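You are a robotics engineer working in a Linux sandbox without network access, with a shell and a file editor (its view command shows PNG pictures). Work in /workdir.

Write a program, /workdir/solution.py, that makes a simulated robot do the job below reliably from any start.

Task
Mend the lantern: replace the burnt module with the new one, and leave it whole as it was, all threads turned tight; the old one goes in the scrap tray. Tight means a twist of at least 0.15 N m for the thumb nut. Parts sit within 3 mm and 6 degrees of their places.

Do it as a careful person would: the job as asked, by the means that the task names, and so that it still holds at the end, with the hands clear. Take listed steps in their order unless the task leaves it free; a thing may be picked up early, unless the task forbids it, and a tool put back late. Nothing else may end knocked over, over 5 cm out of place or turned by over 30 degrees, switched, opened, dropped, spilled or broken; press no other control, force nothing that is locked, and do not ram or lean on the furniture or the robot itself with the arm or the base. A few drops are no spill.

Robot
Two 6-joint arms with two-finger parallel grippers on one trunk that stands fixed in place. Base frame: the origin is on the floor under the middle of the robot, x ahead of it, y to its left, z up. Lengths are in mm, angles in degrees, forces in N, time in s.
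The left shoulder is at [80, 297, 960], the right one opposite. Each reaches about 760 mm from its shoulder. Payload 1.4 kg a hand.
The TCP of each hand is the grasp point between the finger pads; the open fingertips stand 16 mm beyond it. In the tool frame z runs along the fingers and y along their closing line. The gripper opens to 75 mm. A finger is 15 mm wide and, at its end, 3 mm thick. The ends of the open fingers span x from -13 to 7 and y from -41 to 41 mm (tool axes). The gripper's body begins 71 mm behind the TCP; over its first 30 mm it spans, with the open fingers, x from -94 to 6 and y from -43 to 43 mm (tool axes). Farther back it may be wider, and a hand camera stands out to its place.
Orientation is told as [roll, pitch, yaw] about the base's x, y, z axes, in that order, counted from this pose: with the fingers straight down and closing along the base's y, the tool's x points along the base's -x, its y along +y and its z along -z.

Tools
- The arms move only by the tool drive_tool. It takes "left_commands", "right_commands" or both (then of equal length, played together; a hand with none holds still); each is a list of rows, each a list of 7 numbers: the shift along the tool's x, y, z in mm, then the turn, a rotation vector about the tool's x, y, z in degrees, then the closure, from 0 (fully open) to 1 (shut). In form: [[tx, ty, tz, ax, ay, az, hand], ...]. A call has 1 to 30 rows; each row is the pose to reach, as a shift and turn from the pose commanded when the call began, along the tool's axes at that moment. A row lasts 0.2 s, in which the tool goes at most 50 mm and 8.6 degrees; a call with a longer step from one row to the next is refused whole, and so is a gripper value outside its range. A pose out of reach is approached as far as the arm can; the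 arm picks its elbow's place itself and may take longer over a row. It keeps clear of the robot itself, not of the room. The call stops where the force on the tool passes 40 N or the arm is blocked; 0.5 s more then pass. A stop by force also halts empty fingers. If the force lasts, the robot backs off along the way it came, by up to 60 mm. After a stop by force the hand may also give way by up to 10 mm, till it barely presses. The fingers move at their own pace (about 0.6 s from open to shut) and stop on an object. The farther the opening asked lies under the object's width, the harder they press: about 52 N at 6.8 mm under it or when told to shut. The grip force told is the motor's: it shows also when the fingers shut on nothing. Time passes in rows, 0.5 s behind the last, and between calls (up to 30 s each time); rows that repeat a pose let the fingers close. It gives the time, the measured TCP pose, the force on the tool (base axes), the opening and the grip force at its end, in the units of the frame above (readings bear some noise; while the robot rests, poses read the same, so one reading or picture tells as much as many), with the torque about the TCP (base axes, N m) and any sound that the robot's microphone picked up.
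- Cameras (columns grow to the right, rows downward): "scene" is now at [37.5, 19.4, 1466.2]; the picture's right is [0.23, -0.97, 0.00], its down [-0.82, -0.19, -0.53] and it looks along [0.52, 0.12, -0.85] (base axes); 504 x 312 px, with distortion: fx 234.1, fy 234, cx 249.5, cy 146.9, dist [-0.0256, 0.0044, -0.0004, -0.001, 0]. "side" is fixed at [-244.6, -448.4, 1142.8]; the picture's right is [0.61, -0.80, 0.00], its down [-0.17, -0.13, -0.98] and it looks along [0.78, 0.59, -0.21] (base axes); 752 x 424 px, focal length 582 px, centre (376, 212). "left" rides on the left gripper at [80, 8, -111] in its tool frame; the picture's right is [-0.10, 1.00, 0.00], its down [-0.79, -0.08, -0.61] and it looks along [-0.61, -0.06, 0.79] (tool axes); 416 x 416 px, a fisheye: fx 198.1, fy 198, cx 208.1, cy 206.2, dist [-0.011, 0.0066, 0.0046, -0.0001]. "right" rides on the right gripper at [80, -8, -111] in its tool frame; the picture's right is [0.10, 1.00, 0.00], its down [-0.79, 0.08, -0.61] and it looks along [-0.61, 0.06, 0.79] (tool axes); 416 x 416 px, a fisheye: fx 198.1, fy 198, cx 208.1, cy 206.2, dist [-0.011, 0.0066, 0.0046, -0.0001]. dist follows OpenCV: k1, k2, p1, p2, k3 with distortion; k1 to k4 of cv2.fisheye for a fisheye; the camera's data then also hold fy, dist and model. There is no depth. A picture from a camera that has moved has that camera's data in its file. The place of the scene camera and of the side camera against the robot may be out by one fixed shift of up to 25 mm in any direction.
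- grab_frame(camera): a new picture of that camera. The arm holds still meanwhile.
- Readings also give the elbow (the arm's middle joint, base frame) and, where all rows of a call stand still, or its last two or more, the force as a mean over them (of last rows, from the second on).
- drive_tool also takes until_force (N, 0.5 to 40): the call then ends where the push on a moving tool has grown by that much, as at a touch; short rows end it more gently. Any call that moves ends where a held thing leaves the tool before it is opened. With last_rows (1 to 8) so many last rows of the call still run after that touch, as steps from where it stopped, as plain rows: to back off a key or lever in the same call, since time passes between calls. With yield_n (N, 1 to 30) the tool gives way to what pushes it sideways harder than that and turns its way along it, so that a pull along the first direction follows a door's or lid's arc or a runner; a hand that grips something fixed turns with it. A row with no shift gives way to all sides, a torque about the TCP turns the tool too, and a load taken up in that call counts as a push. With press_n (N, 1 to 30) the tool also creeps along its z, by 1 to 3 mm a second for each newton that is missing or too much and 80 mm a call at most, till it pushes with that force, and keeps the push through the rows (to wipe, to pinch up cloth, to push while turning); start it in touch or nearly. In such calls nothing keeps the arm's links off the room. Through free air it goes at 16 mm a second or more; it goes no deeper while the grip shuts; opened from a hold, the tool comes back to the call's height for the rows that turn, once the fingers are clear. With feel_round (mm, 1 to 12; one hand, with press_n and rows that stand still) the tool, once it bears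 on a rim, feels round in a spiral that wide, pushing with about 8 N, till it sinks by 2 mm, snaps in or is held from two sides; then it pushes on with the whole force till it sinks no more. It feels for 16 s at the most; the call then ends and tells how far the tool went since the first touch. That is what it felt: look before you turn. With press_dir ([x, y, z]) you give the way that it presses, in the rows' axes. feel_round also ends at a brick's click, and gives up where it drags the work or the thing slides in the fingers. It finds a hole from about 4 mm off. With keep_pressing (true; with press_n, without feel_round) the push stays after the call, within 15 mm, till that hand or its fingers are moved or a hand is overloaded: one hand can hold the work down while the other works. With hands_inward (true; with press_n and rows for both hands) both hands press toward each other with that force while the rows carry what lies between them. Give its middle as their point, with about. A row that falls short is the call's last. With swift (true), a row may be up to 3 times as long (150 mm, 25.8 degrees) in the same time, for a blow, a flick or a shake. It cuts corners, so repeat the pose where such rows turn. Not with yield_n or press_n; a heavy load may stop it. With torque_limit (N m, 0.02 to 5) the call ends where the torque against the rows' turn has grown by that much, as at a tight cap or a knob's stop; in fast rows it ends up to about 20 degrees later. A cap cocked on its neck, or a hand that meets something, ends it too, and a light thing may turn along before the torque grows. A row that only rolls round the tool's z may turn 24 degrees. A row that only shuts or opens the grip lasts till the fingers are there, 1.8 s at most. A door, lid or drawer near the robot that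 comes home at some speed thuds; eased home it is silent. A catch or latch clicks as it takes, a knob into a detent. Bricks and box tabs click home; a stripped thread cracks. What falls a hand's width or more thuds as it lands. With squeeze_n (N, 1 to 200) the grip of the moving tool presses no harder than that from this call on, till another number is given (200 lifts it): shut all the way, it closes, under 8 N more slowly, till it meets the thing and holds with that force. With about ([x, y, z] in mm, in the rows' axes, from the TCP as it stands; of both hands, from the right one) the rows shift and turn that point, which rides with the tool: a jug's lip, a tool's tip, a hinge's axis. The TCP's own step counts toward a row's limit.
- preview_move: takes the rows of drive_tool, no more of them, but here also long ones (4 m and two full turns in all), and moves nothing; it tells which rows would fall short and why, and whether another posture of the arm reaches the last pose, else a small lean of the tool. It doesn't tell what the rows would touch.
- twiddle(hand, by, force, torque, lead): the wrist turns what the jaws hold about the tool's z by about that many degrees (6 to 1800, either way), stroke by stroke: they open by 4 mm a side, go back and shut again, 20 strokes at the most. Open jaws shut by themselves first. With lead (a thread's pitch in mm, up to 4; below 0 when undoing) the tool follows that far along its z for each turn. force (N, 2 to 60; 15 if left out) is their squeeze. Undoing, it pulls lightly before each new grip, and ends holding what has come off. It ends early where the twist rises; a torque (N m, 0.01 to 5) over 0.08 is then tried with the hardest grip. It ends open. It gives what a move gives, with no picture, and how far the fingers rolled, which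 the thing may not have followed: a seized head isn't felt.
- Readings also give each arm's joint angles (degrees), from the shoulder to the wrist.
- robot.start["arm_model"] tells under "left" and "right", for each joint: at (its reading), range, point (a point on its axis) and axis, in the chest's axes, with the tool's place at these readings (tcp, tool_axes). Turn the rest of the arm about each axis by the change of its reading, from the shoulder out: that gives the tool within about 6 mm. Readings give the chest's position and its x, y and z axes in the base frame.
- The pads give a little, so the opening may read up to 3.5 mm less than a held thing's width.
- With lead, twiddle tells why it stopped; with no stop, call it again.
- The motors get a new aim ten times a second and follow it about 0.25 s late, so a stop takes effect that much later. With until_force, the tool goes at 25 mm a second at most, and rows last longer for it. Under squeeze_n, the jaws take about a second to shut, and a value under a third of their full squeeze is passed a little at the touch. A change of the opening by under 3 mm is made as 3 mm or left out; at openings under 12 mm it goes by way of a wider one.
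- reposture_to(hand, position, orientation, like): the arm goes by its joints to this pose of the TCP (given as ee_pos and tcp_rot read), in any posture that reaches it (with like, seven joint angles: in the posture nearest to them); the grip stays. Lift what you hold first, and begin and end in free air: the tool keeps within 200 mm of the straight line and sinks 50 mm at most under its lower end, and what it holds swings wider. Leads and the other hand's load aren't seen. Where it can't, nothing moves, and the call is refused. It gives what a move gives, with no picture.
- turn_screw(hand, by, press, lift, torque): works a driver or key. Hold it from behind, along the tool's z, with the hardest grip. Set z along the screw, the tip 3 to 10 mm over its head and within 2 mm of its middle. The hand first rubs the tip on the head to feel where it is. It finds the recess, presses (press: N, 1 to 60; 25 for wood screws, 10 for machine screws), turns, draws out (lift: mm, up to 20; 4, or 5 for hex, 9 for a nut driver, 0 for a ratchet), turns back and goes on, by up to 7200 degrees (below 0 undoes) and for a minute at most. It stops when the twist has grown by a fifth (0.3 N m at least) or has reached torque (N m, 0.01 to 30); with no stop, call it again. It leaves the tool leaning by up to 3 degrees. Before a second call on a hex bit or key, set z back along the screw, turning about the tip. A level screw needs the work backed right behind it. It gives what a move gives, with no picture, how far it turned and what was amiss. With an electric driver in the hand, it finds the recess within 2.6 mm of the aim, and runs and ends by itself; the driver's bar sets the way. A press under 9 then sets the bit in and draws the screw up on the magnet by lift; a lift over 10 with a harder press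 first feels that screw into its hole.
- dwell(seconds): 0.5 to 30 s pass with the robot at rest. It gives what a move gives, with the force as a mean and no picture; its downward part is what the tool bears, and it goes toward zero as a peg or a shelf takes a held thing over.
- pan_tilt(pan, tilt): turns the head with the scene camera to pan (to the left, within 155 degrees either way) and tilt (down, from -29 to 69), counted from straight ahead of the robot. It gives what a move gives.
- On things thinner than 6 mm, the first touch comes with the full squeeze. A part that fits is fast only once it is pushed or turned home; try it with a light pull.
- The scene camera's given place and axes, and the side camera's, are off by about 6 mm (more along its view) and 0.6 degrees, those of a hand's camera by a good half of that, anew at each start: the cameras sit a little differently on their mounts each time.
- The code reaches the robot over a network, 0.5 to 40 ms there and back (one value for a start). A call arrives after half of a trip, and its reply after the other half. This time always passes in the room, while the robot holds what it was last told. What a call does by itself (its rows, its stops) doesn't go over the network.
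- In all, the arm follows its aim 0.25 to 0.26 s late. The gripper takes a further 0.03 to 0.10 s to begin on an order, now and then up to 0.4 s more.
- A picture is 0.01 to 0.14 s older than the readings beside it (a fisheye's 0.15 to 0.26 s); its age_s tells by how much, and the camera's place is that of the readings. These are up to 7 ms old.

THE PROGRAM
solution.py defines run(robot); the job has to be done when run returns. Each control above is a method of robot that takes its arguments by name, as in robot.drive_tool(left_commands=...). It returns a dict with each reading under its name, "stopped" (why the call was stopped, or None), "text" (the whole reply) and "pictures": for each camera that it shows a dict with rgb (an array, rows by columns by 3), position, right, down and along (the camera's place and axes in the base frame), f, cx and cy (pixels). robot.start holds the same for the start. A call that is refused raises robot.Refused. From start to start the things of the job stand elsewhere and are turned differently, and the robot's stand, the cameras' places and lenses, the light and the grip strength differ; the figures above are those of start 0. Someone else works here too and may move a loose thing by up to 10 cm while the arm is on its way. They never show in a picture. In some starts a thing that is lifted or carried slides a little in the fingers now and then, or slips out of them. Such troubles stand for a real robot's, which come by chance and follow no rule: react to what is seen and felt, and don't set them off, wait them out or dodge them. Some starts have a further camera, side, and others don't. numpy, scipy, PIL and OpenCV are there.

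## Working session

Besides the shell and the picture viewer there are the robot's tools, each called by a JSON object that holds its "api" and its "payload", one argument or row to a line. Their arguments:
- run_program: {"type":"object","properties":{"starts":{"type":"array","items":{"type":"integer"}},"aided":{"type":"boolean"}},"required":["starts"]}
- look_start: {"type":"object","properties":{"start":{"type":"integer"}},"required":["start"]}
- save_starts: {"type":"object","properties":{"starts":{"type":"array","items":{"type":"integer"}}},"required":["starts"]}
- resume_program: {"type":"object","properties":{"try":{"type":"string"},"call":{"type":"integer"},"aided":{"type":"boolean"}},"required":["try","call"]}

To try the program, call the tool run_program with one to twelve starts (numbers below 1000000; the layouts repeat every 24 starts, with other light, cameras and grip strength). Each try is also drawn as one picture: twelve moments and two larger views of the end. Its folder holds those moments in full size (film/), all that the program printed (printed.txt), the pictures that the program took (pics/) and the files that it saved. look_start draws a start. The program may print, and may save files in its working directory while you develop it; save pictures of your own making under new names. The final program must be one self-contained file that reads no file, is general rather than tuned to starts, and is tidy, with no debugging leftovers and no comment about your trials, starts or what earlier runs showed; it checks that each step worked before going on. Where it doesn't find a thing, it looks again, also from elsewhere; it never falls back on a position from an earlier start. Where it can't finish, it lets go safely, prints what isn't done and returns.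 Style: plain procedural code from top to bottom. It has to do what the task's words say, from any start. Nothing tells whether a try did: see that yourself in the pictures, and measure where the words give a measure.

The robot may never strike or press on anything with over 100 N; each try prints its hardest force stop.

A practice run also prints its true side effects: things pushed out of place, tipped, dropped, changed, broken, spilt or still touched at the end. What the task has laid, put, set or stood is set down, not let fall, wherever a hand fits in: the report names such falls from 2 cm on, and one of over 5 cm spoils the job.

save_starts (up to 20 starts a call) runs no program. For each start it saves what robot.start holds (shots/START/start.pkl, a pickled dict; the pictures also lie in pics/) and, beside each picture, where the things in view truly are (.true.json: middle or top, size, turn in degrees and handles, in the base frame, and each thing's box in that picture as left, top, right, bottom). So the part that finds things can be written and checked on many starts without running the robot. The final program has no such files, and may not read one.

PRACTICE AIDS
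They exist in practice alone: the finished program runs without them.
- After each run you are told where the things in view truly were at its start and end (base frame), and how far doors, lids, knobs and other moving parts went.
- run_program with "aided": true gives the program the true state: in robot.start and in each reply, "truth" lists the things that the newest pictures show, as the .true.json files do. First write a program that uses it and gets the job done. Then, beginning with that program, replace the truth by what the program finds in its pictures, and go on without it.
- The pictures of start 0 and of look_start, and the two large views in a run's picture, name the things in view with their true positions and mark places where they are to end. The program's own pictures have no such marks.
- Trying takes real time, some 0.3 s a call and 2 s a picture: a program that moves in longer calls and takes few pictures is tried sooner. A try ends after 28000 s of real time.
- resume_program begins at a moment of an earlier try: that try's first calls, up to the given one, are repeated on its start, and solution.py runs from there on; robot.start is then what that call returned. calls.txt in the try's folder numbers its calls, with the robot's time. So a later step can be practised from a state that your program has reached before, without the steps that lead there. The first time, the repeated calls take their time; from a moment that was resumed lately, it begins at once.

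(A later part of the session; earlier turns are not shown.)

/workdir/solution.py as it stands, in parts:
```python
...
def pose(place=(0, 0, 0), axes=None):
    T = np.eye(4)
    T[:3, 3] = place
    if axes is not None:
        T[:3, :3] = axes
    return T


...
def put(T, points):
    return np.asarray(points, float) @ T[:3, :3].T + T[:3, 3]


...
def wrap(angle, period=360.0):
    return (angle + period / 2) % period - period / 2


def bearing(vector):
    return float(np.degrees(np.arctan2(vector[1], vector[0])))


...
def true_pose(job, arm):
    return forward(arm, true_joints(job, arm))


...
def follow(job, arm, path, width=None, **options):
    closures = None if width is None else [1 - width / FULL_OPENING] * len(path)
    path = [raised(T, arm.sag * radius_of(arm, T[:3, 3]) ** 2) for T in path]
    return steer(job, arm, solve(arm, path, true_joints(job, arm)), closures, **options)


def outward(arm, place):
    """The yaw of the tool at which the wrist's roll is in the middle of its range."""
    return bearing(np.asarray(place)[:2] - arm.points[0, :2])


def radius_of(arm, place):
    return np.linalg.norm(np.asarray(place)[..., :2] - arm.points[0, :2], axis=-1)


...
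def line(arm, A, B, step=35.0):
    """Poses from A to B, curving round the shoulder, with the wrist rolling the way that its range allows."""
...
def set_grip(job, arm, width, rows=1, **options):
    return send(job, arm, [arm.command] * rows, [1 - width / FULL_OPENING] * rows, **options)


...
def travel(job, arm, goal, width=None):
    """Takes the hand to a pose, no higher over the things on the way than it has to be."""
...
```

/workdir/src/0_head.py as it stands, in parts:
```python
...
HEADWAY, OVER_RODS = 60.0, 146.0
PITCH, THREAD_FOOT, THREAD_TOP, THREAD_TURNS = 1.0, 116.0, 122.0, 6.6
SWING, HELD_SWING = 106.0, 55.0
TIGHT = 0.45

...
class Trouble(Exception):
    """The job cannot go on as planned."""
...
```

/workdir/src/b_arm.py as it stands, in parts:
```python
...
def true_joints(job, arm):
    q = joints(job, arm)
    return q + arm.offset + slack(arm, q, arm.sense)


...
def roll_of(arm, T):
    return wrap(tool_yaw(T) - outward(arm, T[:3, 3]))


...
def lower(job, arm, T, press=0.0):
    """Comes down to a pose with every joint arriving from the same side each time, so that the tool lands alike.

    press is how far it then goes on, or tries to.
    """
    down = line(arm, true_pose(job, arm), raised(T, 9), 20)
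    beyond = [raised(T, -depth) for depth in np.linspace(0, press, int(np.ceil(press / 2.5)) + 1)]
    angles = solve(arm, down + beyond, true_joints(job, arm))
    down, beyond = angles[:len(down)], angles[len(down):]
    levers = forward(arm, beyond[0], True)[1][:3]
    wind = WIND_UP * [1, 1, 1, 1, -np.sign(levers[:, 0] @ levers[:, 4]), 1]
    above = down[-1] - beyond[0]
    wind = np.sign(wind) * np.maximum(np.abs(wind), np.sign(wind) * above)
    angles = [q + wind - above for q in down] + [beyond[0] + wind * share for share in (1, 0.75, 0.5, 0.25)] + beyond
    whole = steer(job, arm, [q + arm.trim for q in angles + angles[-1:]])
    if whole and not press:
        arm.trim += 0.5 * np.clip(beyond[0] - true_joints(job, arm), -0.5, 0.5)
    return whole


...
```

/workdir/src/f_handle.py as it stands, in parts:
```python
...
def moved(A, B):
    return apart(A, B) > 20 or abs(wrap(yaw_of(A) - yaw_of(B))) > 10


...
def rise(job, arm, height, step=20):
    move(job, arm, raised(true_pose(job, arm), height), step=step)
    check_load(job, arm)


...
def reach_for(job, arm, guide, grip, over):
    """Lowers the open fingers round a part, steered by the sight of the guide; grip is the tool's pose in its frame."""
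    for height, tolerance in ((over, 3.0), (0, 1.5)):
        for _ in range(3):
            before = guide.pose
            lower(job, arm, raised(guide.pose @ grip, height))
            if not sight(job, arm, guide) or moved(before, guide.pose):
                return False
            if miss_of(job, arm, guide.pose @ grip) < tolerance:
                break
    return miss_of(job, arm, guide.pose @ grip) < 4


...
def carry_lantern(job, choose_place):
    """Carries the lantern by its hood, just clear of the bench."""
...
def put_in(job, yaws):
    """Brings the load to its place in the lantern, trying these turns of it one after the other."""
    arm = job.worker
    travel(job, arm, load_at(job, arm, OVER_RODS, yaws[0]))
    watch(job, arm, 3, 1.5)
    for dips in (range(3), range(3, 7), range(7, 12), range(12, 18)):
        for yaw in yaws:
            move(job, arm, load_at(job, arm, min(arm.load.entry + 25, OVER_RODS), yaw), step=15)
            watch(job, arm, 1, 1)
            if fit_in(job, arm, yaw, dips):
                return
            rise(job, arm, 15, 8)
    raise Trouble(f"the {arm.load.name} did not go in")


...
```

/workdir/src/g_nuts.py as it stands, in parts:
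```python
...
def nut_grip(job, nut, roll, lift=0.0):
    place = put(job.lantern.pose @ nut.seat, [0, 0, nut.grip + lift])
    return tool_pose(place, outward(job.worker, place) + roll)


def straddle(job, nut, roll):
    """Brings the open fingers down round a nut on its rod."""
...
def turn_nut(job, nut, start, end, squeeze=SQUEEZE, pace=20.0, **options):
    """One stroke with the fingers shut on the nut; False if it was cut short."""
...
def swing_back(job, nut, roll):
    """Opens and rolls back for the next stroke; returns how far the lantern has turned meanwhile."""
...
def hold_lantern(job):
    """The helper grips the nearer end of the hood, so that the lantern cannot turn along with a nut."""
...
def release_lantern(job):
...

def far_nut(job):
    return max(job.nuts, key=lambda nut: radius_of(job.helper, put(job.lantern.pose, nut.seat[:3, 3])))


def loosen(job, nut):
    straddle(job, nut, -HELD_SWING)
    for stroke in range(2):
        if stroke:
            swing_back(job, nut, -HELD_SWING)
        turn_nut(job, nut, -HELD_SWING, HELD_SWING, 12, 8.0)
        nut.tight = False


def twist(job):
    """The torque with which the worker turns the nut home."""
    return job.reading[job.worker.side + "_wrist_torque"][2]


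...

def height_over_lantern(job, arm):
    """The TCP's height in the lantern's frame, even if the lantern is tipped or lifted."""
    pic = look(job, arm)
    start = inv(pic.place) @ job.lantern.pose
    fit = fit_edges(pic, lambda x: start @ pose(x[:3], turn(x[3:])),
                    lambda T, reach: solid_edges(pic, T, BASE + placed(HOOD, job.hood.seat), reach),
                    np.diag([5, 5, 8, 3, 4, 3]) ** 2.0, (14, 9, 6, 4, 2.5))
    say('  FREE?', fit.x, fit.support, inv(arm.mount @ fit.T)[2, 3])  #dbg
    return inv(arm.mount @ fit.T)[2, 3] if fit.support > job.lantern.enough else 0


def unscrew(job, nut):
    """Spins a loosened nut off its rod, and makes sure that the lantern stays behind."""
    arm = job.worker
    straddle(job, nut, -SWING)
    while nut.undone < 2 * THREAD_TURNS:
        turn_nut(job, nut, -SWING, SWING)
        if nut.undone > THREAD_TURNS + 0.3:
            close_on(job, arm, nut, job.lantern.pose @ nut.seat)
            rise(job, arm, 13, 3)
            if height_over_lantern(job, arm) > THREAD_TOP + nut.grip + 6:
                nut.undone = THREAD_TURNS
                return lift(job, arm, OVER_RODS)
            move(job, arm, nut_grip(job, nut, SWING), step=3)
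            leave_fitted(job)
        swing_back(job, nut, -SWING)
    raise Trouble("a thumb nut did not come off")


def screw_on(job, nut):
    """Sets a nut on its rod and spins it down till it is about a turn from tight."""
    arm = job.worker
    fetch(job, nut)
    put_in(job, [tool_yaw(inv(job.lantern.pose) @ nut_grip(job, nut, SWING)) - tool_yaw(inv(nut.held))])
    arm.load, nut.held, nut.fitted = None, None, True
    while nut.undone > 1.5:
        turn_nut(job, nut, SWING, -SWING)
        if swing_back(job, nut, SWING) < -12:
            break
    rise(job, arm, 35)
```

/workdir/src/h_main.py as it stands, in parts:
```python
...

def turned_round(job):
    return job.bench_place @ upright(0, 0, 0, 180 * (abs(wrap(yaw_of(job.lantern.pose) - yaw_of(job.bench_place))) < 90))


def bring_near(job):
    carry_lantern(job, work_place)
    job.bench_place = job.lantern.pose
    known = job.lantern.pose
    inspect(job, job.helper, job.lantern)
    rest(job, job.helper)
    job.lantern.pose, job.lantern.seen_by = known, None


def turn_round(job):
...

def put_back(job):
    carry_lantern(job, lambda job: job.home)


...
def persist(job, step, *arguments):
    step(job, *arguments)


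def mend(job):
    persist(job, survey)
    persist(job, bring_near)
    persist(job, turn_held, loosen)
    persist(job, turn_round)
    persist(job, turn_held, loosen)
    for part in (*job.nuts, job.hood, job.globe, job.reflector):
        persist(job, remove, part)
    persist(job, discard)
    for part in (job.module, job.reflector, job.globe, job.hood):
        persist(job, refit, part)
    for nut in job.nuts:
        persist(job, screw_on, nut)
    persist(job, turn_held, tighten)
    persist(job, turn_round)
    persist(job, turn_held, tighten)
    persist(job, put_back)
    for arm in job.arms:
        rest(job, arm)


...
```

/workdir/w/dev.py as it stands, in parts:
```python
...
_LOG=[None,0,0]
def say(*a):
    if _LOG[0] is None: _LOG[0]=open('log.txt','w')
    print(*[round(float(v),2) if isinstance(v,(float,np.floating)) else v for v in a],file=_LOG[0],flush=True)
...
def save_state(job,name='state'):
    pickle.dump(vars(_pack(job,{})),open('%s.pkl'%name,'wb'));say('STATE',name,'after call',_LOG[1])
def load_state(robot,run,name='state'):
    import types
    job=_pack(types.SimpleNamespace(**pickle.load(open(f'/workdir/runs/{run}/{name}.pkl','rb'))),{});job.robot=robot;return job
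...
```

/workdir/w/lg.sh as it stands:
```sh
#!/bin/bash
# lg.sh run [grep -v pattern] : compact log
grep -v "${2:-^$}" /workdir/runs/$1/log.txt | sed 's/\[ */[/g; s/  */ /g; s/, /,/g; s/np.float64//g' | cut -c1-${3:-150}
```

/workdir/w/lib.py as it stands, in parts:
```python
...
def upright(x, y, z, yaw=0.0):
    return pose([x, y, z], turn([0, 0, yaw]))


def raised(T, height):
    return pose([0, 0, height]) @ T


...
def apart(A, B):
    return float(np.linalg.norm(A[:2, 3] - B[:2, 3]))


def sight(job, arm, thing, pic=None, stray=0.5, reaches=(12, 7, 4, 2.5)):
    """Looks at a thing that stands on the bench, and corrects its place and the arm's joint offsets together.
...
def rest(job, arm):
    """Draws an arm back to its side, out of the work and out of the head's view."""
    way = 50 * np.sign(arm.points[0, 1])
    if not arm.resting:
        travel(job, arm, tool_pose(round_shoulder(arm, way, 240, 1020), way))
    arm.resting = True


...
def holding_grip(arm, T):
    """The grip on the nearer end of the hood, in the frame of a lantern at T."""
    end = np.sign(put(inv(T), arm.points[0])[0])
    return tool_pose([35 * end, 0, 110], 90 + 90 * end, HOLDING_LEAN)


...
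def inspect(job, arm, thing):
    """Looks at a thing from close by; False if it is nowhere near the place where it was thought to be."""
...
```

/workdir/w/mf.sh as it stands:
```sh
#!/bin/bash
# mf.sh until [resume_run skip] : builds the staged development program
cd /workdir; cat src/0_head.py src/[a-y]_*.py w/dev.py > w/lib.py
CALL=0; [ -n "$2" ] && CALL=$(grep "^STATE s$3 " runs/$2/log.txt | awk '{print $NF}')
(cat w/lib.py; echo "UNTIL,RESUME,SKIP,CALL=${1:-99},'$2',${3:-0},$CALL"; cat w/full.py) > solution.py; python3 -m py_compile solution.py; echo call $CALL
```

```bash
cd /workdir; w/lg.sh 034_start0 '^$' 150 | head -120 | grep -v '^ \. ' | cut -c1-140 | head -60; w/lg.sh 034_start0 '^$' 150 | sed -n '/STEP 3/,$p' | head -40
```

```text
STEP 1 survey [] t 0.0
 SEARCH lantern [(0.44,array([435.,233.]),0.05)]
 MOUNT left [3.63 0.87 -0.69 -0.17 0.2 0.02] 94.97 0.1
 SEARCH lantern [(0.57,array([426.,228.]),0.0)]
 SEE 8 lantern rms 0.37 sup 132 / 268 dq [0.21 -0.07 0.07 0.34 1.97 0.04] dW [4.26 -7.48 1.31] -> [426. 236.3] 151.3
 SEARCH scrap tray [(0.43,array([550.,18.]),0.03)]
 SEARCH scrap tray [(0.36,array([543.,16.]),0.03)]
 SEE 10 scrap tray rms 0.36 sup 44 / 142 dq [-0.11 -0.63 0.23 -0.28 -0.07 0.95] dW [9.28 -11. -2.81] -> [554.1 6.9] 7.2
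 SEARCH new module [(0.73,array([550.,155.]),0.09),(0.41,array([750.,348.]),0.04),(0.29,array([798.,-67.]),0.03),(0.23,array([750.,-74.]),0.
 SEARCH new module [(0.77,array([560.,154.]),0.22)]
 SEE 12 new module rms 0.42 sup 42 / 67 dq [-0.02 0.05 0.18 0.15 0.04 -0.04] dW [-2.61 0.27 -7.81] -> [557.4 154.1] -7.8
 NOW n base 429,232,804 -31 t0 f740; module 556,151,760 125 t0 f740; lector 429,232,811 -31 t0 f803; globe 429,232,818 -31 t0 f786; n hood 4
STATE s1 after call 15
STEP 2 bring_near [] t 31.8
 SEE 17 lantern rms 0.21 sup 162 / 288 dq [0.24 0.13 0.07 -0.06 0.03 0.01] dW [1.36 -0.4 0.81] -> [425. 237.3] 152.1
 SEE 19 lantern rms 0.2 sup 189 / 314 dq [-0.1 -0.16 0.17 -0.05 0.14 0.05] dW [-0.42 0.71 -0.1 ] -> [425. 236.5] 152.0
 SEE 21 lantern rms 0.22 sup 230 / 365 dq [-0.03 -0.15 0.2 -0.21 -0.12 -0.05] dW [-0.41 0.09 0.04] -> [425.3 236.3] 152.1
 SEE 28 lantern rms 0.3 sup 134 / 290 dq [0.06 -0.38 0.77 -0.65 -0.02 0.01] dW [0.71 -1.05 -0.46] -> [364.9 174.7] 68.6
 MOUNT right [-0.63 -4.89 6.27 0.15 0.05 -0.05] 64.14 0.12
 SEARCH lantern [(0.52,array([370.,183.]),0.03)]
 SEE 31 lantern rms 0.18 sup 181 / 270 dq [0.18 -0.05 0.52 1.67 1.25 -0.71] dW [-20.85 -4.14 2.66] -> [363.6 163.1] 62.7
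 NOW n base 370,167,804 -114 t0 f740; module 556,151,760 125 t0 f740; lector 370,167,811 -115 t0 f803; globe 370,167,818 -114 t0 f786; n hoo
STATE s2 after call 32
STEP 3 turn_held ['loosen'] t 70.3
 MOUNT right [6.12 -8.18 2.71 0.06 0.08 0.08] 1.09 0.81
 SEE 35 lantern rms 0.39 sup 80 / 190 dq [0.39 0.34 -1.08 0.3 -0.76 -1.7 ] dW [-2.82 -0.05 -3.62] -> [363.9 172. ] 65.0
 MOUNT right [6.69 -8.68 3.28 0.06 0.08 0.1 ] 1.63 0.93
 SEE 37 lantern rms 0.38 sup 68 / 208 dq [-0.02 0.12 -0.21 0.34 -0.01 -0.18] dW [-1.73 0.05 -0.32] -> [363.1 170.5] 64.7
 SEE 41 lantern rms 0.28 sup 121 / 268 dq [-0.04 -0.15 0.01 0.44 0.02 -0.03] dW [-0.58 -0.65 0.11] -> [365.3 173.9] 68.8
 SEE 43 lantern rms 0.26 sup 129 / 280 dq [0.01 -0.05 -0.07 0.08 0.01 0.03] dW [0.04 0.13 -0.06] -> [365.2 174. ] 68.7
 SEE 45 lantern rms 0.26 sup 131 / 281 dq [-0.01 -0.04 -0.04 0.1 0.02 0.03] dW [-0.07 0.09 0.04] -> [365.1 173.9] 68.7
 SEE 47 lantern rms 0.27 sup 132 / 281 dq [-0.03 -0.04 -0.02 0. -0.04 0. ] dW [-0.13 -0.11 0. ] -> [365.1 173.8] 68.7
 SEE 49 lantern rms 0.35 sup 130 / 288 dq [-0.09 -0.15 0.22 -0.23 0.04 -0.29] dW [-0.2 -0.96 -1.44] -> [365.9 173.2] 67.3
 SEE 51 lantern rms 0.35 sup 125 / 288 dq [-0.12 -0.11 0.1 -0.17 -0.05 -0.09] dW [0.47 -1.12 -0.82] -> [367.2 173.2] 66.5
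 SEE 53 lantern rms 0.37 sup 126 / 287 dq [-0.14 -0.09 0.1 -0.18 0.01 -0.04] dW [0.54 -1.46 -0.32] -> [368.7 173.2] 66.2
 SEE 56 lantern rms 0.24 sup 123 / 273 dq [0.01 -0.01 0. 0.02 0.02 -0. ] dW [2.23 1.86 1.42] -> [367.9 175.9] 67.6
 SEE 58 lantern rms 0.28 sup 135 / 282 dq [-0.16 -0.06 0.08 0.14 -0. -0.1 ] dW [-0.92 0.43 0.1 ] -> [367.2 175.3] 67.7
 SEE 60 lantern rms 0.25 sup 133 / 281 dq [-0.03 -0.02 -0.02 0.09 -0.11 -0.01] dW [-0.13 0.21 0.05] -> [366.9 175.2] 67.7
 SEE 62 lantern rms 0.26 sup 135 / 281 dq [-0.04 -0.02 -0.03 0.06 -0.07 0.01] dW [-0.11 0.16 -0.08] -> [366.7 175.2] 67.7
 SEE 64 lantern rms 0.33 sup 136 / 290 dq [0.01 -0.25 0.18 -0.18 0. -0.33] dW [0.11 -0.91 -1.08] -> [367.6 174.9] 66.6
 SEE 66 lantern rms 0.38 sup 129 / 291 dq [-0.09 -0.36 0.09 -0.29 -0.04 -0.11] dW [0.38 -1.05 -0.81] -> [368.7 174.9] 65.8
 SEE 68 lantern rms 0.37 sup 128 / 290 dq [-0.07 -0.36 0.03 -0.21 0.02 -0.02] dW [0.48 -1.02 -0.15] -> [369.9 174.9] 65.6
 SEE 71 lantern rms 0.3 sup 123 / 272 dq [0.08 0.57 0.19 0.34 -0.04 -0.39] dW [0.87 0.86 1.28] -> [369.4 176. ] 66.9
 SEE 73 lantern rms 0.3 sup 122 / 280 dq [-0.17 0.06 -0.07 0.16 0.08 -0.12] dW [-0.28 1.42 -0.08] -> [368. 176.3] 66.8
 SEE 75 lantern rms 0.26 sup 126 / 280 dq [-0.03 0.03 -0.06 0.18 -0.01 0. ] dW [-0.03 0.45 -0.04] -> [367.6 176.5] 66.8
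 SEE 77 lantern rms 0.28 sup 124 / 281 dq [0.01 -0.02 -0.04 0.06 -0.07 0.03] dW [0.07 0.23 -0.1 ] -> [367.4 176.6] 66.7
 SEE 79 lantern rms 0.38 sup 129 / 291 dq [-0.04 -0.64 -0.17 -0.19 -0.1 -0.1 ] dW [-0.01 -0.99 -1.1 ] -> [368.3 176.2] 65.6
 SEE 81 lantern rms 0.28 sup 144 / 291 dq [-0.12 -0.19 0.01 -0. -0.13 -0.02] dW [-0.08 -0.48 0.08] -> [368.7 176. ] 65.6
 SEE 83 lantern rms 0.28 sup 143 / 291 dq [-0.07 -0.07 -0. 0.02 -0.04 -0. ] dW [-0.15 -0.1 -0.04] -> [368.7 175.8] 65.6
 SEE 86 lantern rms 0.35 sup 117 / 274 dq [0.06 0.74 0.15 0.1 0.02 -0.07] dW [1.39 -0.88 0.59] -> [370.1 176.7] 66.2
 SEE 88 lantern rms 0.27 sup 130 / 282 dq [-0.1 -0.01 -0.34 0.04 0.19 -0.1 ] dW [0.11 1.53 -0.27] -> [368.8 177.4] 65.9
 SEE 90 lantern rms 0.27 sup 132 / 284 dq [0.02 -0.03 -0.05 0.1 -0.01 0.03] dW [0.06 0.41 -0.04] -> [368.4 177.6] 65.9
 SEE 92 lantern rms 0.25 sup 136 / 284 dq [0.01 -0.16 -0.1 0.12 -0.01 0. ] dW [-0. 0.21 0.04] -> [368.2 177.7] 65.9
 SEE 94 lantern rms 0.28 sup 137 / 292 dq [-0.03 -0.25 -0.09 0.1 0.02 0.03] dW [-0.06 -0.23 -0.11] -> [368.4 177.6] 65.8
 SEE 96 lantern rms 0.29 sup 145 / 293 dq [-0.06 -0.06 -0.01 0.01 -0.03 0.02] dW [-0.1 -0.08 -0.23] -> [368.4 177.4] 65.6
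 SEE 98 lantern rms 0.29 sup 141 / 293 dq [-0.01 -0.03 0. 0.04 -0.08 0.01] dW [-0.03 -0.01 0.01] -> [368.4 177.4] 65.6
FAIL Traceback (most recent call last):
 File "solution.py",line 1582,in run
 try: mend(job);say('DONE',job.reading['t']);print('done')
 ~~~~^^^^^
STEP 3 turn_held ['loosen'] t 70.3
 . 33 t 73.3 12 l [382.3 215.8 925.7] -14.8 F [-3.2,1.0,-0.4] [-0.06,0.03,-0.01] o 44.0 0.1 
 . 34 t 79.0 26 r [318.2 57.1 898.8] 68.4 F [0.6,0.1,0.9] [-0.06,-0.01,-0.03] o 75.0 0.2 
 MOUNT right [6.12 -8.18 2.71 0.06 0.08 0.08] 1.09 0.81
 SEE 35 lantern rms 0.39 sup 80 / 190 dq [0.39 0.34 -1.08 0.3 -0.76 -1.7 ] dW [-2.82 -0.05 -3.62] -> [363.9 172. ] 65.0
 . 36 t 80.2 3 r [324.6 88.5 848.9] 64.9 F [-3.1,-3.1,1.9] [0.01,-0.02,-0.01] o 75.0 0.1 
 MOUNT right [6.69 -8.68 3.28 0.06 0.08 0.1 ] 1.63 0.93
 SEE 37 lantern rms 0.38 sup 68 / 208 dq [-0.02 0.12 -0.21 0.34 -0.01 -0.18] dW [-1.73 0.05 -0.32] -> [363.1 170.5] 64.7
 . 38 t 81.8 5 r [347.3 137.9 849.2] 64.7 F [-1.2,-2.8,0.9] [0.02,-0.02,0.05] o 75.0 0.0 
 . 39 t 83.1 3 r [347. 138.3 849.1] 64.6 F [-1.8,-3.4,1.4] [0.0,-0.04,0.01] o 57.3 51.3 
 . 40 t 85.4 9 l [382.1 218.1 910.2] -69.2 F [3.0,-1.6,0.1] [0.02,0.03,0.04] o 44.0 0.1 
 SEE 41 lantern rms 0.28 sup 121 / 268 dq [-0.04 -0.15 0.01 0.44 0.02 -0.03] dW [-0.58 -0.65 0.11] -> [365.3 173.9] 68.8
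 . 42 t 87.4 7 l [383.1 212.9 903.7] -69.5 F [-0.3,1.1,6.3] [-0.51,0.03,-0.03] o 44.0 0.5 
 SEE 43 lantern rms 0.26 sup 129 / 280 dq [0.01 -0.05 -0.07 0.08 0.01 0.03] dW [0.04 0.13 -0.06] -> [365.2 174. ] 68.7
 . 44 t 89.4 7 l [383. 212.5 903.7] -69.4 F [-0.1,-0.5,9.1] [-0.63,0.08,-0.03] o 44.0 0.1 
 SEE 45 lantern rms 0.26 sup 131 / 281 dq [-0.01 -0.04 -0.04 0.1 0.02 0.03] dW [-0.07 0.09 0.04] -> [365.1 173.9] 68.7
 . 46 t 91.4 7 l [382.9 212.1 903.1] -69.4 F [0.6,0.1,9.8] [-0.85,0.07,-0.05] o 44.0 0.6 
 SEE 47 lantern rms 0.27 sup 132 / 281 dq [-0.03 -0.04 -0.02 0. -0.04 0. ] dW [-0.13 -0.11 0. ] -> [365.1 173.8] 68.7
 . 48 t 93.4 7 l [385.9 206.8 898.4] -69.4 F [-1.6,2.4,17.7] [-1.65,0.06,-0.17] o 44.2 0.7 
 SEE 49 lantern rms 0.35 sup 130 / 288 dq [-0.09 -0.15 0.22 -0.23 0.04 -0.29] dW [-0.2 -0.96 -1.44] -> [365.9 173.2] 67.3
 . 50 t 95.4 7 l [388.3 206.9 898.5] -70.3 F [-0.6,3.2,19.0] [-1.75,0.08,-0.13] o 44.0 0.3 
 SEE 51 lantern rms 0.35 sup 125 / 288 dq [-0.12 -0.11 0.1 -0.17 -0.05 -0.09] dW [0.47 -1.12 -0.82] -> [367.2 173.2] 66.5
 . 52 t 97.4 7 l [391.2 206.8 899.4] -71.2 F [-0.4,3.5,20.3] [-1.9,0.2,-0.04] o 43.8 0.1 
 SEE 53 lantern rms 0.37 sup 126 / 287 dq [-0.14 -0.09 0.1 -0.18 0.01 -0.04] dW [0.54 -1.46 -0.32] -> [368.7 173.2] 66.2
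 . 54 t 98.8 4 l [391.7 207.3 917.2] -71.0 F [0.5,-0.3,-1.4] [-0.01,-0.04,-0.01] o 44.0 0.1 
 . 55 t 99.7 2 l [388. 215.4 911.1] -69.2 F [-3.3,1.7,-0.3] [-0.06,-0.03,-0.03] o 44.0 0.1 
 SEE 56 lantern rms 0.24 sup 123 / 273 dq [0.01 -0.01 0. 0.02 0.02 -0. ] dW [2.23 1.86 1.42] -> [367.9 175.9] 67.6
 . 57 t 101.7 7 l [388. 211.3 904.1] -68.9 F [0.4,0.6,14.3] [-1.28,0.12,-0.06] o 44.0 0.0 
 SEE 58 lantern rms 0.28 sup 135 / 282 dq [-0.16 -0.06 0.08 0.14 -0. -0.1 ] dW [-0.92 0.43 0.1 ] -> [367.2 175.3] 67.7
 . 59 t 103.7 7 l [387.4 212.8 904.2] -68.7 F [-1.2,2.2,15.1] [-1.39,0.13,0.04] o 44.0 0.0 
 SEE 60 lantern rms 0.25 sup 133 / 281 dq [-0.03 -0.02 -0.02 0.09 -0.11 -0.01] dW [-0.13 0.21 0.05] -> [366.9 175.2] 67.7
 . 61 t 105.7 7 l [387. 212.7 904.1] -68.7 F [-0.1,2.2,16.6] [-1.53,0.13,0.0] o 44.0 0.0 
 SEE 62 lantern rms 0.26 sup 135 / 281 dq [-0.04 -0.02 -0.03 0.06 -0.07 0.01] dW [-0.11 0.16 -0.08] -> [366.7 175.2] 67.7
 . 63 t 107.8 8 l [390.4 208.1 898. ] -68.9 F [-1.8,4.9,23.7] [-2.28,0.16,-0.15] o 44.0 0.0 
 SEE 64 lantern rms 0.33 sup 136 / 290 dq [0.01 -0.25 0.18 -0.18 0. -0.33] dW [0.11 -0.91 -1.08] -> [367.6 174.9] 66.6
 . 65 t 109.8 7 l [392. 207.5 897.1] -69.6 F [-1.4,4.6,24.5] [-2.4,0.22,-0.1] o 43.8 0.1 
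 SEE 66 lantern rms 0.38 sup 129 / 291 dq [-0.09 -0.36 0.09 -0.29 -0.04 -0.11] dW [0.38 -1.05 -0.81] -> [368.7 174.9] 65.8
 . 67 t 111.8 7 l [394.3 207.6 897.3] -70.2 F [0.0,5.6,25.7] [-2.51,0.31,-0.05] o 43.8 0.0 
 SEE 68 lantern rms 0.37 sup 128 / 290 dq [-0.07 -0.36 0.03 -0.21 0.02 -0.02] dW [0.48 -1.02 -0.15] -> [369.9 174.9] 65.6
 . 69 t 113.2 4 l [395.7 207.6 918.6] -70.0 F [0.7,-0.1,-0.5] [-0.02,-0.03,0.02] o 44.0 0.1 
```

View /workdir/runs/034_start0/film.png

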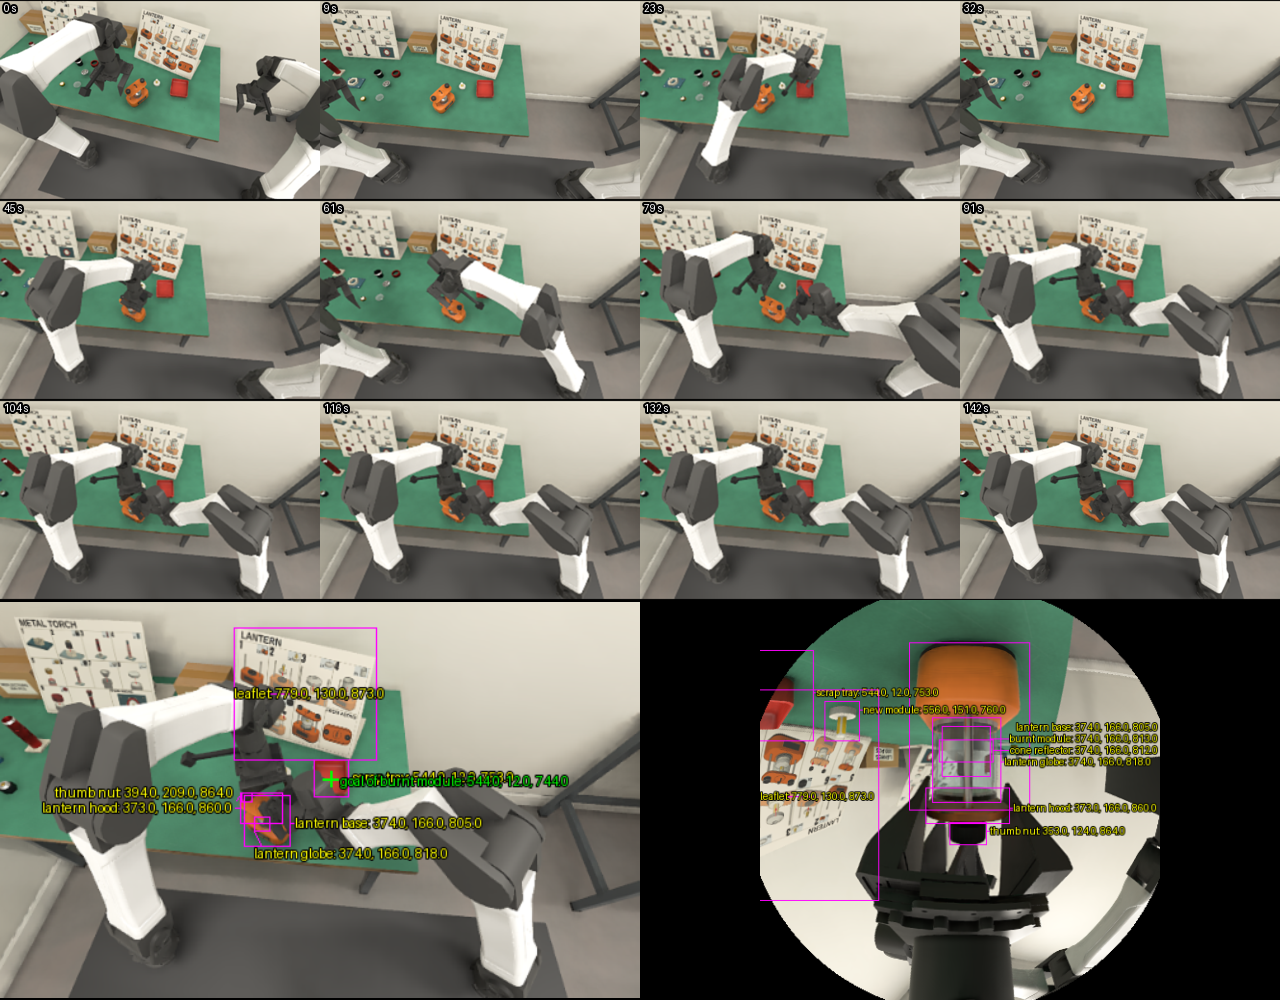

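```bash
cd /workdir; ls runs/034_start0/film; w/lg.sh 033_start0 'SEE' 170 | grep '^ \. ' | awk 'NR>14' | cut -c1-110 | awk 'NR<8||NR%3==0'
```

```text
00_0s.png
01_9s.png
02_23s.png
03_32s.png
04_45s.png
05_61s.png
06_79s.png
07_91s.png
08_104s.png
09_116s.png
10_132s.png
11_142s.png
 . 639 t 1068.3 5 r [326.1 133.7 849.8] 55.8 F [-2.4,-2.7,0.5] [0.05,-0.07,0.02] o 75.0 0.0 
 . 641 t 1069.7 3 r [326.8 133.3 848.7] 55.3 F [-1.4,-2.8,0.0] [0.3,-0.06,-0.01] o 57.3 51.4 
 . 644 t 1071.8 7 l [376.9 211.2 898.6] 34.2 F [-0.2,-1.0,0.8] [0.0,0.01,0.02] o 44.0 0.1 
 . 646 t 1073.8 7 l [376.7 210. 877. ] 34.8 F [-0.4,-1.1,2.1] [0.04,0.0,0.05] o 44.0 0.1 
 . 648 t 1075.2 3 l [375.8 208.7 876.9] 34.7 F [1.4,-1.0,2.0] [0.11,0.11,0.02] o 21.3 51.7 
 . 649 t 1076.3 3 l [376. 209.7 876.8] 29.5 F [-3.4,0.2,-2.3] [-0.05,0.05,0.18] o 21.3 52.2 
 . 650 t 1077.4 3 l [375.9 209.7 876.9] 24.6 F [-2.0,0.1,-1.7] [-0.03,0.17,0.18] o 21.3 52.3 
 . 652 t 1079.7 3 l [376. 209.9 876.8] 14.8 F [-3.1,-0.4,-0.1] [0.12,0.07,0.19] o 21.3 52.3 
 . 655 t 1083.0 3 l [376. 209.9 876.8] -0.2 F [-3.8,-0.7,0.5] [0.02,-0.03,0.2] o 21.4 51.5 
 . 658 t 1086.4 3 l [376.1 210.2 876.8] -15.3 F [-2.1,-0.1,0.6] [0.01,0.01,0.21] o 21.4 51.9 
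 . 661 t 1089.8 3 l [376.3 210.9 876.7] -30.2 F [-0.8,0.2,0.7] [-0.05,-0.05,0.25] o 21.4 51.7 
 . 664 t 1093.2 3 l [376.7 211.1 877.1] -44.9 F [2.9,-1.3,-0.3] [-0.07,0.0,0.23] o 21.4 52.4 
 . 667 t 1096.5 3 l [376.9 211.2 877.3] -59.9 F [3.3,-0.5,1.4] [-0.09,0.0,0.23] o 21.4 51.4 
 . 670 t 1099.9 3 l [376.8 211.4 876.9] -74.6 F [5.2,0.5,0.4] [-0.19,0.28,0.37] o 21.4 51.9 
 . 673 t 1103.3 3 l [375.7 212.5 877.7] -83.6 F [8.8,-1.5,2.5] [-0.39,1.4,1.44] o 21.4 52.1 
```

```bash
cd /workdir; python3 - <<'E'
s=open('src/0_head.py').read()
s=s.replace("SWING, HELD_SWING = 106.0, 55.0","SWING, HELD_SWING = 106.0, 38.0")
open('src/0_head.py','w').write(s)
s=open('src/g_nuts.py').read()
s=s.replace('''def loosen(job, nut):
    straddle(job, nut, -HELD_SWING)
    for stroke in range(2):
        if stroke:
            swing_back(job, nut, -HELD_SWING)
        turn_nut(job, nut, -HELD_SWING, HELD_SWING, 12, 8.0)
''','''def held_rolls(job, nut):
    """The ends of a stroke in which the worker's hand stays clear of the helper's."""
    place = put(job.lantern.pose, nut.seat[:3, 3])
    to_helper = wrap(bearing(job.lantern.pose[:3, 3] - place) - outward(job.worker, place))
    middle = to_helper - 103 * np.sign(to_helper)
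    return middle - HELD_SWING, middle + HELD_SWING


def loosen(job, nut):
    low, high = held_rolls(job, nut)
    straddle(job, nut, low)
    for stroke in range(2):
        if stroke:
            swing_back(job, nut, low)
        turn_nut(job, nut, low, high, 12, 8.0)
''')
open('src/g_nuts.py','w').write(s)
E
cat > w/e25.py <<'E'
def run(robot):
    job=load_state(robot,'034_start0','s2');_LOG[1]=32;job.reading=robot.start;arm=job.worker
    nut=far_nut(job);travel(job,arm,nut_grip(job,nut,0,50),nut.wide);hold_lantern(job)
    low,high=held_rolls(job,nut);straddle(job,nut,low);save_state(job,'held')
    def sweep(a,b,w,n=5):
        set_grip(job,arm,w,3);out=[]
        for r in np.linspace(a,b,n+1)[1:]:
            follow(job,arm,line(arm,true_pose(job,arm),nut_grip(job,nut,r))+[nut_grip(job,nut,r)]*2)
            out.append(twist(job))
            if 'crack' in job.reading['text']: say('CURVE crack');return False
        T={t['name']+str(radius_of(job.helper,t['centre'])>radius_of(job.helper,job.lantern.pose[:3,3])+20):t for t in job.reading['truth'] if 'centre' in t}
        say('CURVE',w,int(b-a),out,job.reading['left_ft_force'],job.reading['left_wrist_torque'][:2],wrap(T['thumb nutTrue']['yaw']-T['lantern baseFalse']['yaw']),T['thumb nutTrue']['foot_top_z'][0],T['lantern baseFalse']['yaw'])
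        return max(out)<2.5
    sweep(low,high,44);sweep(high,low,44)
    for k in range(6):
        sweep(low,high,10);swing_back(job,nut,low)
    swing_back(job,nut,high);save_state(job,'loose')
    for k in range(22):
        if not sweep(high,low,10): break
        swing_back(job,nut,high)
E
cat src/0_head.py src/[a-y]_*.py w/dev.py w/e25.py > solution.py
```

```text
(no output)
```

{"api": "resume_program", "payload": {
  "try": "runs/034_start0",
  "call": 32,
  "aided": true
}}

```text
start 0: the program ran to its end; ended at 422 s after 251 calls; force stops 0; side effects: ln hood is still touched; picture: runs/035_start0/film.png
truly, at the start (base frame, mm): lantern base middle [429.0, 232.0, 804.0], turned -31.0 degrees; new module middle [556.0, 151.0, 760.0], turned 125.0 degrees; cone reflector middle [429.0, 232.0, 811.0], turned -31.0 degrees; lantern globe middle [429.0, 232.0, 818.0], turned -31.0 degrees; lantern hood middle [429.0, 232.0, 860.0], turned -31.0 degrees; thumb nut middle [389.0, 256.0, 863.0], turned -31.0 degrees; thumb nut middle [469.0, 207.0, 863.0], turned -31.0 degrees; burnt module middle [429.0, 232.0, 812.0], turned -31.0 degrees; scrap tray top [544.0, 12.0, 744.0], turned -176.0 degrees; scrap tray middle [544.0, 12.0, 753.0], turned -176.0 degrees
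truly, at the end (base frame, mm): lantern base middle [372.0, 170.0, 804.0], turned -117.0 degrees; new module middle [556.0, 151.0, 760.0], turned 125.0 degrees; cone reflector middle [372.0, 171.0, 811.0], turned -117.0 degrees; lantern globe middle [372.0, 170.0, 818.0], turned -117.0 degrees; lantern hood middle [372.0, 170.0, 859.0], turned -116.0 degrees; thumb nut middle [394.0, 212.0, 863.0], turned 49.0 degrees; thumb nut middle [351.0, 128.0, 863.0], turned -117.0 degrees; burnt module middle [372.0, 170.0, 812.0], turned -117.0 degrees; scrap tray top [544.0, 12.0, 744.0], turned -176.0 degrees; scrap tray middle [544.0, 12.0, 753.0], turned -176.0 degrees; leaflet middle [779.0, 130.0, 873.0], turned -105.0 degrees; round lens middle [435.0, 620.0, 745.0], turned -90.0 degrees; wide reflector middle [525.0, 610.0, 751.0], turned -90.0 degrees
```

```bash
cd /workdir; w/lg.sh 035_start0 '^$' 150 | grep 'CURVE\|STATE'
```

```text
STATE held after call 45
CURVE 44 76 [-0.03,-0.07,-0.04,-0.05,-0.03] [3.0,0.1,-0.5] [-0.01,0.05] 0.0 856.0 -115.0
CURVE 44 -76 [0.07,0.05,0.0,0.05,0.03] [2.9,-0.3,-0.4] [0.01,0.0] 0.0 856.0 -115.0
CURVE 10 76 [-0.09,-0.04,-0.06,-0.05,-0.09] [5.0,-1.5,0.4] [0.19,0.08] 72.0 856.0 -114.0
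CURVE 10 76 [-0.06,-0.06,-0.05,-0.11,-0.06] [4.0,-1.5,0.2] [0.21,0.11] 150.0 856.0 -114.0
CURVE 10 76 [-0.11,0.0,-0.04,0.03,-0.06] [4.1,-1.1,-0.5] [-0.13,0.0] -134.0 857.0 -114.0
CURVE 10 76 [-0.02,-0.09,-0.06,-0.08,-0.03] [4.5,-1.4,0.0] [-0.1,0.08] -62.0 857.0 -114.0
CURVE 10 76 [-0.06,-0.08,-0.02,-0.07,-0.04] [3.0,-1.0,-1.7] [0.1,0.14] 15.0 857.0 -114.0
CURVE 10 76 [-0.06,-0.05,0.01,-0.05,0.0] [3.2,-2.1,0.5] [0.24,0.13] 92.0 857.0 -114.0
STATE loose after call 107
CURVE 10 -76 [0.02,0.05,0.03,0.06,0.05] [1.6,-0.2,0.5] [0.14,-0.22] 16.0 857.0 -115.0
CURVE 10 -76 [0.04,0.0,0.07,0.02,0.07] [2.7,0.1,0.7] [-0.12,0.09] -59.0 857.0 -115.0
CURVE 10 -76 [0.07,0.09,0.04,0.06,0.07] [1.4,1.0,-0.8] [-0.02,-0.05] -136.0 857.0 -115.0
CURVE 10 -76 [0.05,0.06,0.1,0.05,0.07] [2.2,-0.2,0.1] [0.15,-0.12] 149.0 856.0 -116.0
CURVE 10 -76 [0.06,0.09,0.05,0.02,0.09] [2.0,1.1,0.6] [0.04,-0.03] 75.0 856.0 -116.0
CURVE 10 -76 [0.06,0.07,0.04,0.09,0.13] [2.5,0.2,-0.3] [0.26,0.05] -1.0 856.0 -116.0
CURVE 10 -76 [0.08,0.11,0.16,0.15,0.17] [3.3,0.0,0.3] [0.06,-0.17] -77.0 856.0 -116.0
CURVE 10 -76 [0.16,0.14,0.18,0.14,0.22] [0.7,0.3,0.1] [0.06,-0.18] -136.0 856.0 -116.0
CURVE 10 -76 [0.21,0.21,0.23,0.41,0.25] [3.1,-0.1,0.5] [0.04,-0.04] 165.0 855.0 -116.0
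CURVE 10 -76 [0.61,0.26,0.29,0.64,0.0] [0.0,-0.3,-0.4] [0.0,0.0] 166.0 855.0 -116.0
CURVE 10 -76 [0.64,0.27,0.3,0.64,0.14] [3.7,-1.2,-0.5] [0.14,-0.04] 166.0 855.0 -117.0
CURVE 10 -76 [0.63,0.3,0.23,0.63,0.17] [2.5,-1.3,0.1] [0.14,0.02] 166.0 855.0 -117.0
CURVE 10 -76 [0.65,0.23,0.29,0.64,0.17] [4.5,-1.6,0.7] [0.11,0.07] 166.0 855.0 -117.0
CURVE 10 -76 [0.63,0.28,0.28,0.65,0.13] [4.1,-1.6,0.5] [0.01,0.04] 166.0 855.0 -117.0
CURVE 10 -76 [0.62,0.33,0.23,0.67,0.12] [2.4,-1.0,-0.6] [0.05,0.05] 166.0 855.0 -117.0
CURVE 10 -76 [0.63,0.3,0.27,0.59,0.17] [3.2,-1.5,-0.2] [0.06,0.1] 166.0 855.0 -117.0
CURVE 10 -76 [0.66,0.27,0.24,0.65,0.14] [4.9,-1.8,0.5] [0.06,0.11] 166.0 855.0 -117.0
CURVE 10 -76 [0.54,0.31,0.23,0.59,0.14] [5.1,-1.2,-0.7] [0.09,0.01] 166.0 855.0 -117.0
CURVE 10 -76 [0.6,0.3,0.28,0.65,0.13] [2.2,-1.5,0.4] [0.11,0.0] 166.0 855.0 -117.0
CURVE 10 -76 [0.61,0.29,0.3,0.62,0.13] [4.2,-1.1,0.8] [0.14,0.05] 166.0 855.0 -117.0
CURVE 10 -76 [0.69,0.34,0.25,0.66,0.32] [2.8,0.3,0.2] [0.05,-0.01] 166.0 856.0 -118.0
CURVE 10 -76 [0.69,0.31,0.25,0.61,0.35] [2.3,1.9,-0.1] [0.09,0.03] 165.0 855.0 -117.0
```

```bash
cd /workdir; python3 - <<'E'
s=open('src/0_head.py').read()
s=s.replace("PITCH, THREAD_FOOT, THREAD_TOP, THREAD_TURNS = 1.0, 116.0, 122.0, 6.6","PITCH, THREAD_FOOT, THREAD_TOP, THREAD_TURNS = 1.0, 116.0, 122.0, 6.0").replace("TIGHT = 0.45","TIGHT = 0.36")
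open('src/0_head.py','w').write(s)
s=open('src/b_arm.py').read()
s=s.replace("        arm.trim += 0.5 * np.clip(beyond[0] - true_joints(job, arm), -0.5, 0.5)","        arm.trim = np.clip(arm.trim + 0.5 * np.clip(beyond[0] - true_joints(job, arm), -0.5, 0.5), -1, 1)")
open('src/b_arm.py','w').write(s)
s=open('src/f_handle.py').read()
s=s.replace('''            if not sight(job, arm, guide) or moved(before, guide.pose):
                return False
''','''            blocked = (true_pose(job, arm) - raised(guide.pose @ grip, height))[2, 3] > 8
            if blocked or not sight(job, arm, guide) or moved(before, guide.pose):
                return False
''')
open('src/f_handle.py','w').write(s)
s=open('src/g_nuts.py').read()
a=s.index('def far_nut');b=s.index('def height_over_lantern')
s=s[:a]+'''def steady(job, nut):
    """Has the helper hold the lantern with this nut at the far end; returns the rolls that keep the hands apart."""
    if (radius_of(job.helper, put(job.lantern.pose, nut.seat[:3, 3])) < radius_of(job.helper, job.lantern.pose[:3, 3])):
        goal = job.lantern.pose @ upright(0, 0, 0, 180)
        carry_lantern(job, lambda job: goal)
    place = put(job.lantern.pose, nut.seat[:3, 3])
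    to_helper = wrap(bearing(job.lantern.pose[:3, 3] - place) - outward(job.worker, place))
    middle = to_helper - 103 * np.sign(to_helper)
    travel(job, job.worker, nut_grip(job, nut, middle, 50), nut.wide)
    hold_lantern(job)
    return middle - HELD_SWING, middle + HELD_SWING


def part_hands(job, nut):
    set_grip(job, job.worker, nut.wide, 3)
    rise(job, job.worker, 40)
    release_lantern(job)


def loosen(job, nut):
    """Undoes a nut that is too stiff to turn without the lantern turning along."""
    low, high = steady(job, nut)
    straddle(job, nut, low)
    for _ in range(4):
        turn_nut(job, nut, low, high, 12, 8.0)
        swing_back(job, nut, low)
    part_hands(job, nut)


def twist_home(job, nut):
    """Turns a nut on in small steps; True if the twist then stands well over the one asked for."""
    arm = job.worker
    roll = roll_of(arm, true_pose(job, arm))
    for step in range(0, 13, 3):
        follow(job, arm, [nut_grip(job, nut, roll - step)] * 3)
        if job.reading[arm.side + "_wrist_torque"][2] > TIGHT:
            return True
    return False


def tighten(job, nut):
    """Turns a nut slowly till it stops, and makes sure with a fresh grip that it goes no farther."""
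    low, high = steady(job, nut)
    straddle(job, nut, high)
    for _ in range(30):
        stopped = not turn_nut(job, nut, high, low, 12, 3.5, torque_limit=0.3)
        early = high - roll_of(job.worker, true_pose(job, job.worker)) < 25
        if stopped and twist_home(job, nut) and early:
            nut.tight = True
            return part_hands(job, nut)
        swing_back(job, nut, high)
    raise Trouble("a thumb nut did not come tight")


'''+s[b:]
s=s.replace('''    straddle(job, nut, -SWING)
    while nut.undone < 2 * THREAD_TURNS:''','''    straddle(job, nut, -SWING)
    turn_nut(job, nut, -SWING, 30 - SWING, pace=8.0)
    nut.tight = False
    if swing_back(job, nut, -SWING) > 15:
        rise(job, arm, 35)
        loosen(job, nut)
        straddle(job, nut, -SWING)
    while nut.undone < 2 * THREAD_TURNS:''').replace("while nut.undone > 1.5:","while nut.undone > 1:")
open('src/g_nuts.py','w').write(s)
s=open('src/h_main.py').read()
a=s.index('def turned_round');b=s.index('def put_back')
s=s[:a]+'''def bring_near(job):
    """Takes the lantern to where both arms reach it, and shows it to the helper."""
    carry_lantern(job, work_place)
    known = job.lantern.pose
    inspect(job, job.helper, job.lantern)
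    job.lantern.pose, job.lantern.seen_by = known, None


'''+s[b:]
s=s.replace('''    persist(job, turn_held, loosen)
    persist(job, turn_round)
    persist(job, turn_held, loosen)
''','').replace('''    persist(job, turn_held, tighten)
    persist(job, turn_round)
    persist(job, turn_held, tighten)
''','''    for nut in sorted(job.nuts, key=lambda nut: nut.seat[0, 3] * holding_grip(job.helper, job.lantern.pose)[0, 3]):
        persist(job, tighten, nut)
''')
open('src/h_main.py','w').write(s)
s=open('src/g_nuts.py').read()
s=s.replace('''    if (radius_of(job.helper, put(job.lantern.pose, nut.seat[:3, 3])) < radius_of(job.helper, job.lantern.pose[:3, 3])):''','''    if nearness(job, nut) > 0:''')
s=s.replace('''def steady(job, nut):''','''def nearness(job, nut):
    """1 for the nut at the helper's end of the lantern, else -1."""
    return np.sign(nut.seat[0, 3] * holding_grip(job.helper, job.lantern.pose)[0, 3])


def steady(job, nut):''')
s=s.replace('''    arm = job.worker
    for _ in range(4):
        travel(job, arm, nut_grip(job, nut, roll, 35), nut.wide)''','''    arm = job.worker
    if not job.holding:
        rest(job, job.helper)
    for _ in range(4):
        travel(job, arm, nut_grip(job, nut, roll, 35), nut.wide)''')
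open('src/g_nuts.py','w').write(s)
s=open('src/h_main.py').read()
s=s.replace("key=lambda nut: nut.seat[0, 3] * holding_grip(job.helper, job.lantern.pose)[0, 3])","key=lambda nut: nearness(job, nut))")
open('src/h_main.py','w').write(s)
E
w/mf.sh 99 034_start0 2
```

```text
call 32
```

{"api": "resume_program", "payload": {
  "try": "runs/034_start0",
  "call": 32,
  "aided": true
}}

```text
start 0: the program ran to its end; ended at 472 s after 261 calls; force stops 0; side effects: ln hood is still touched; picture: runs/036_start0/film.png
truly, at the start (base frame, mm): lantern base middle [429.0, 232.0, 804.0], turned -31.0 degrees; new module middle [556.0, 151.0, 760.0], turned 125.0 degrees; cone reflector middle [429.0, 232.0, 811.0], turned -31.0 degrees; lantern globe middle [429.0, 232.0, 818.0], turned -31.0 degrees; lantern hood middle [429.0, 232.0, 860.0], turned -31.0 degrees; thumb nut middle [389.0, 256.0, 863.0], turned -31.0 degrees; thumb nut middle [469.0, 207.0, 863.0], turned -31.0 degrees; burnt module middle [429.0, 232.0, 812.0], turned -31.0 degrees; scrap tray top [544.0, 12.0, 744.0], turned -176.0 degrees; scrap tray middle [544.0, 12.0, 753.0], turned -176.0 degrees
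truly, at the end (base frame, mm): lantern base middle [387.0, 175.0, 804.0], turned -90.0 degrees; new module middle [387.0, 175.0, 812.0], turned 91.0 degrees; cone reflector middle [387.0, 176.0, 811.0], turned -92.0 degrees; lantern globe middle [387.0, 175.0, 818.0], turned -91.0 degrees; lantern hood middle [388.0, 173.0, 899.0], turned -90.0 degrees; thumb nut middle [365.0, 46.0, 747.0], turned -41.0 degrees; thumb nut middle [418.0, 295.0, 747.0], turned 11.0 degrees; burnt module middle [540.0, 12.0, 764.0], turned -31.0 degrees; scrap tray top [544.0, 12.0, 744.0], turned -176.0 degrees; scrap tray middle [544.0, 12.0, 753.0], turned -176.0 degrees; leaflet middle [779.0, 130.0, 873.0], turned -105.0 degrees
FAIL step 12 Trouble('the lantern is out of sight')
```

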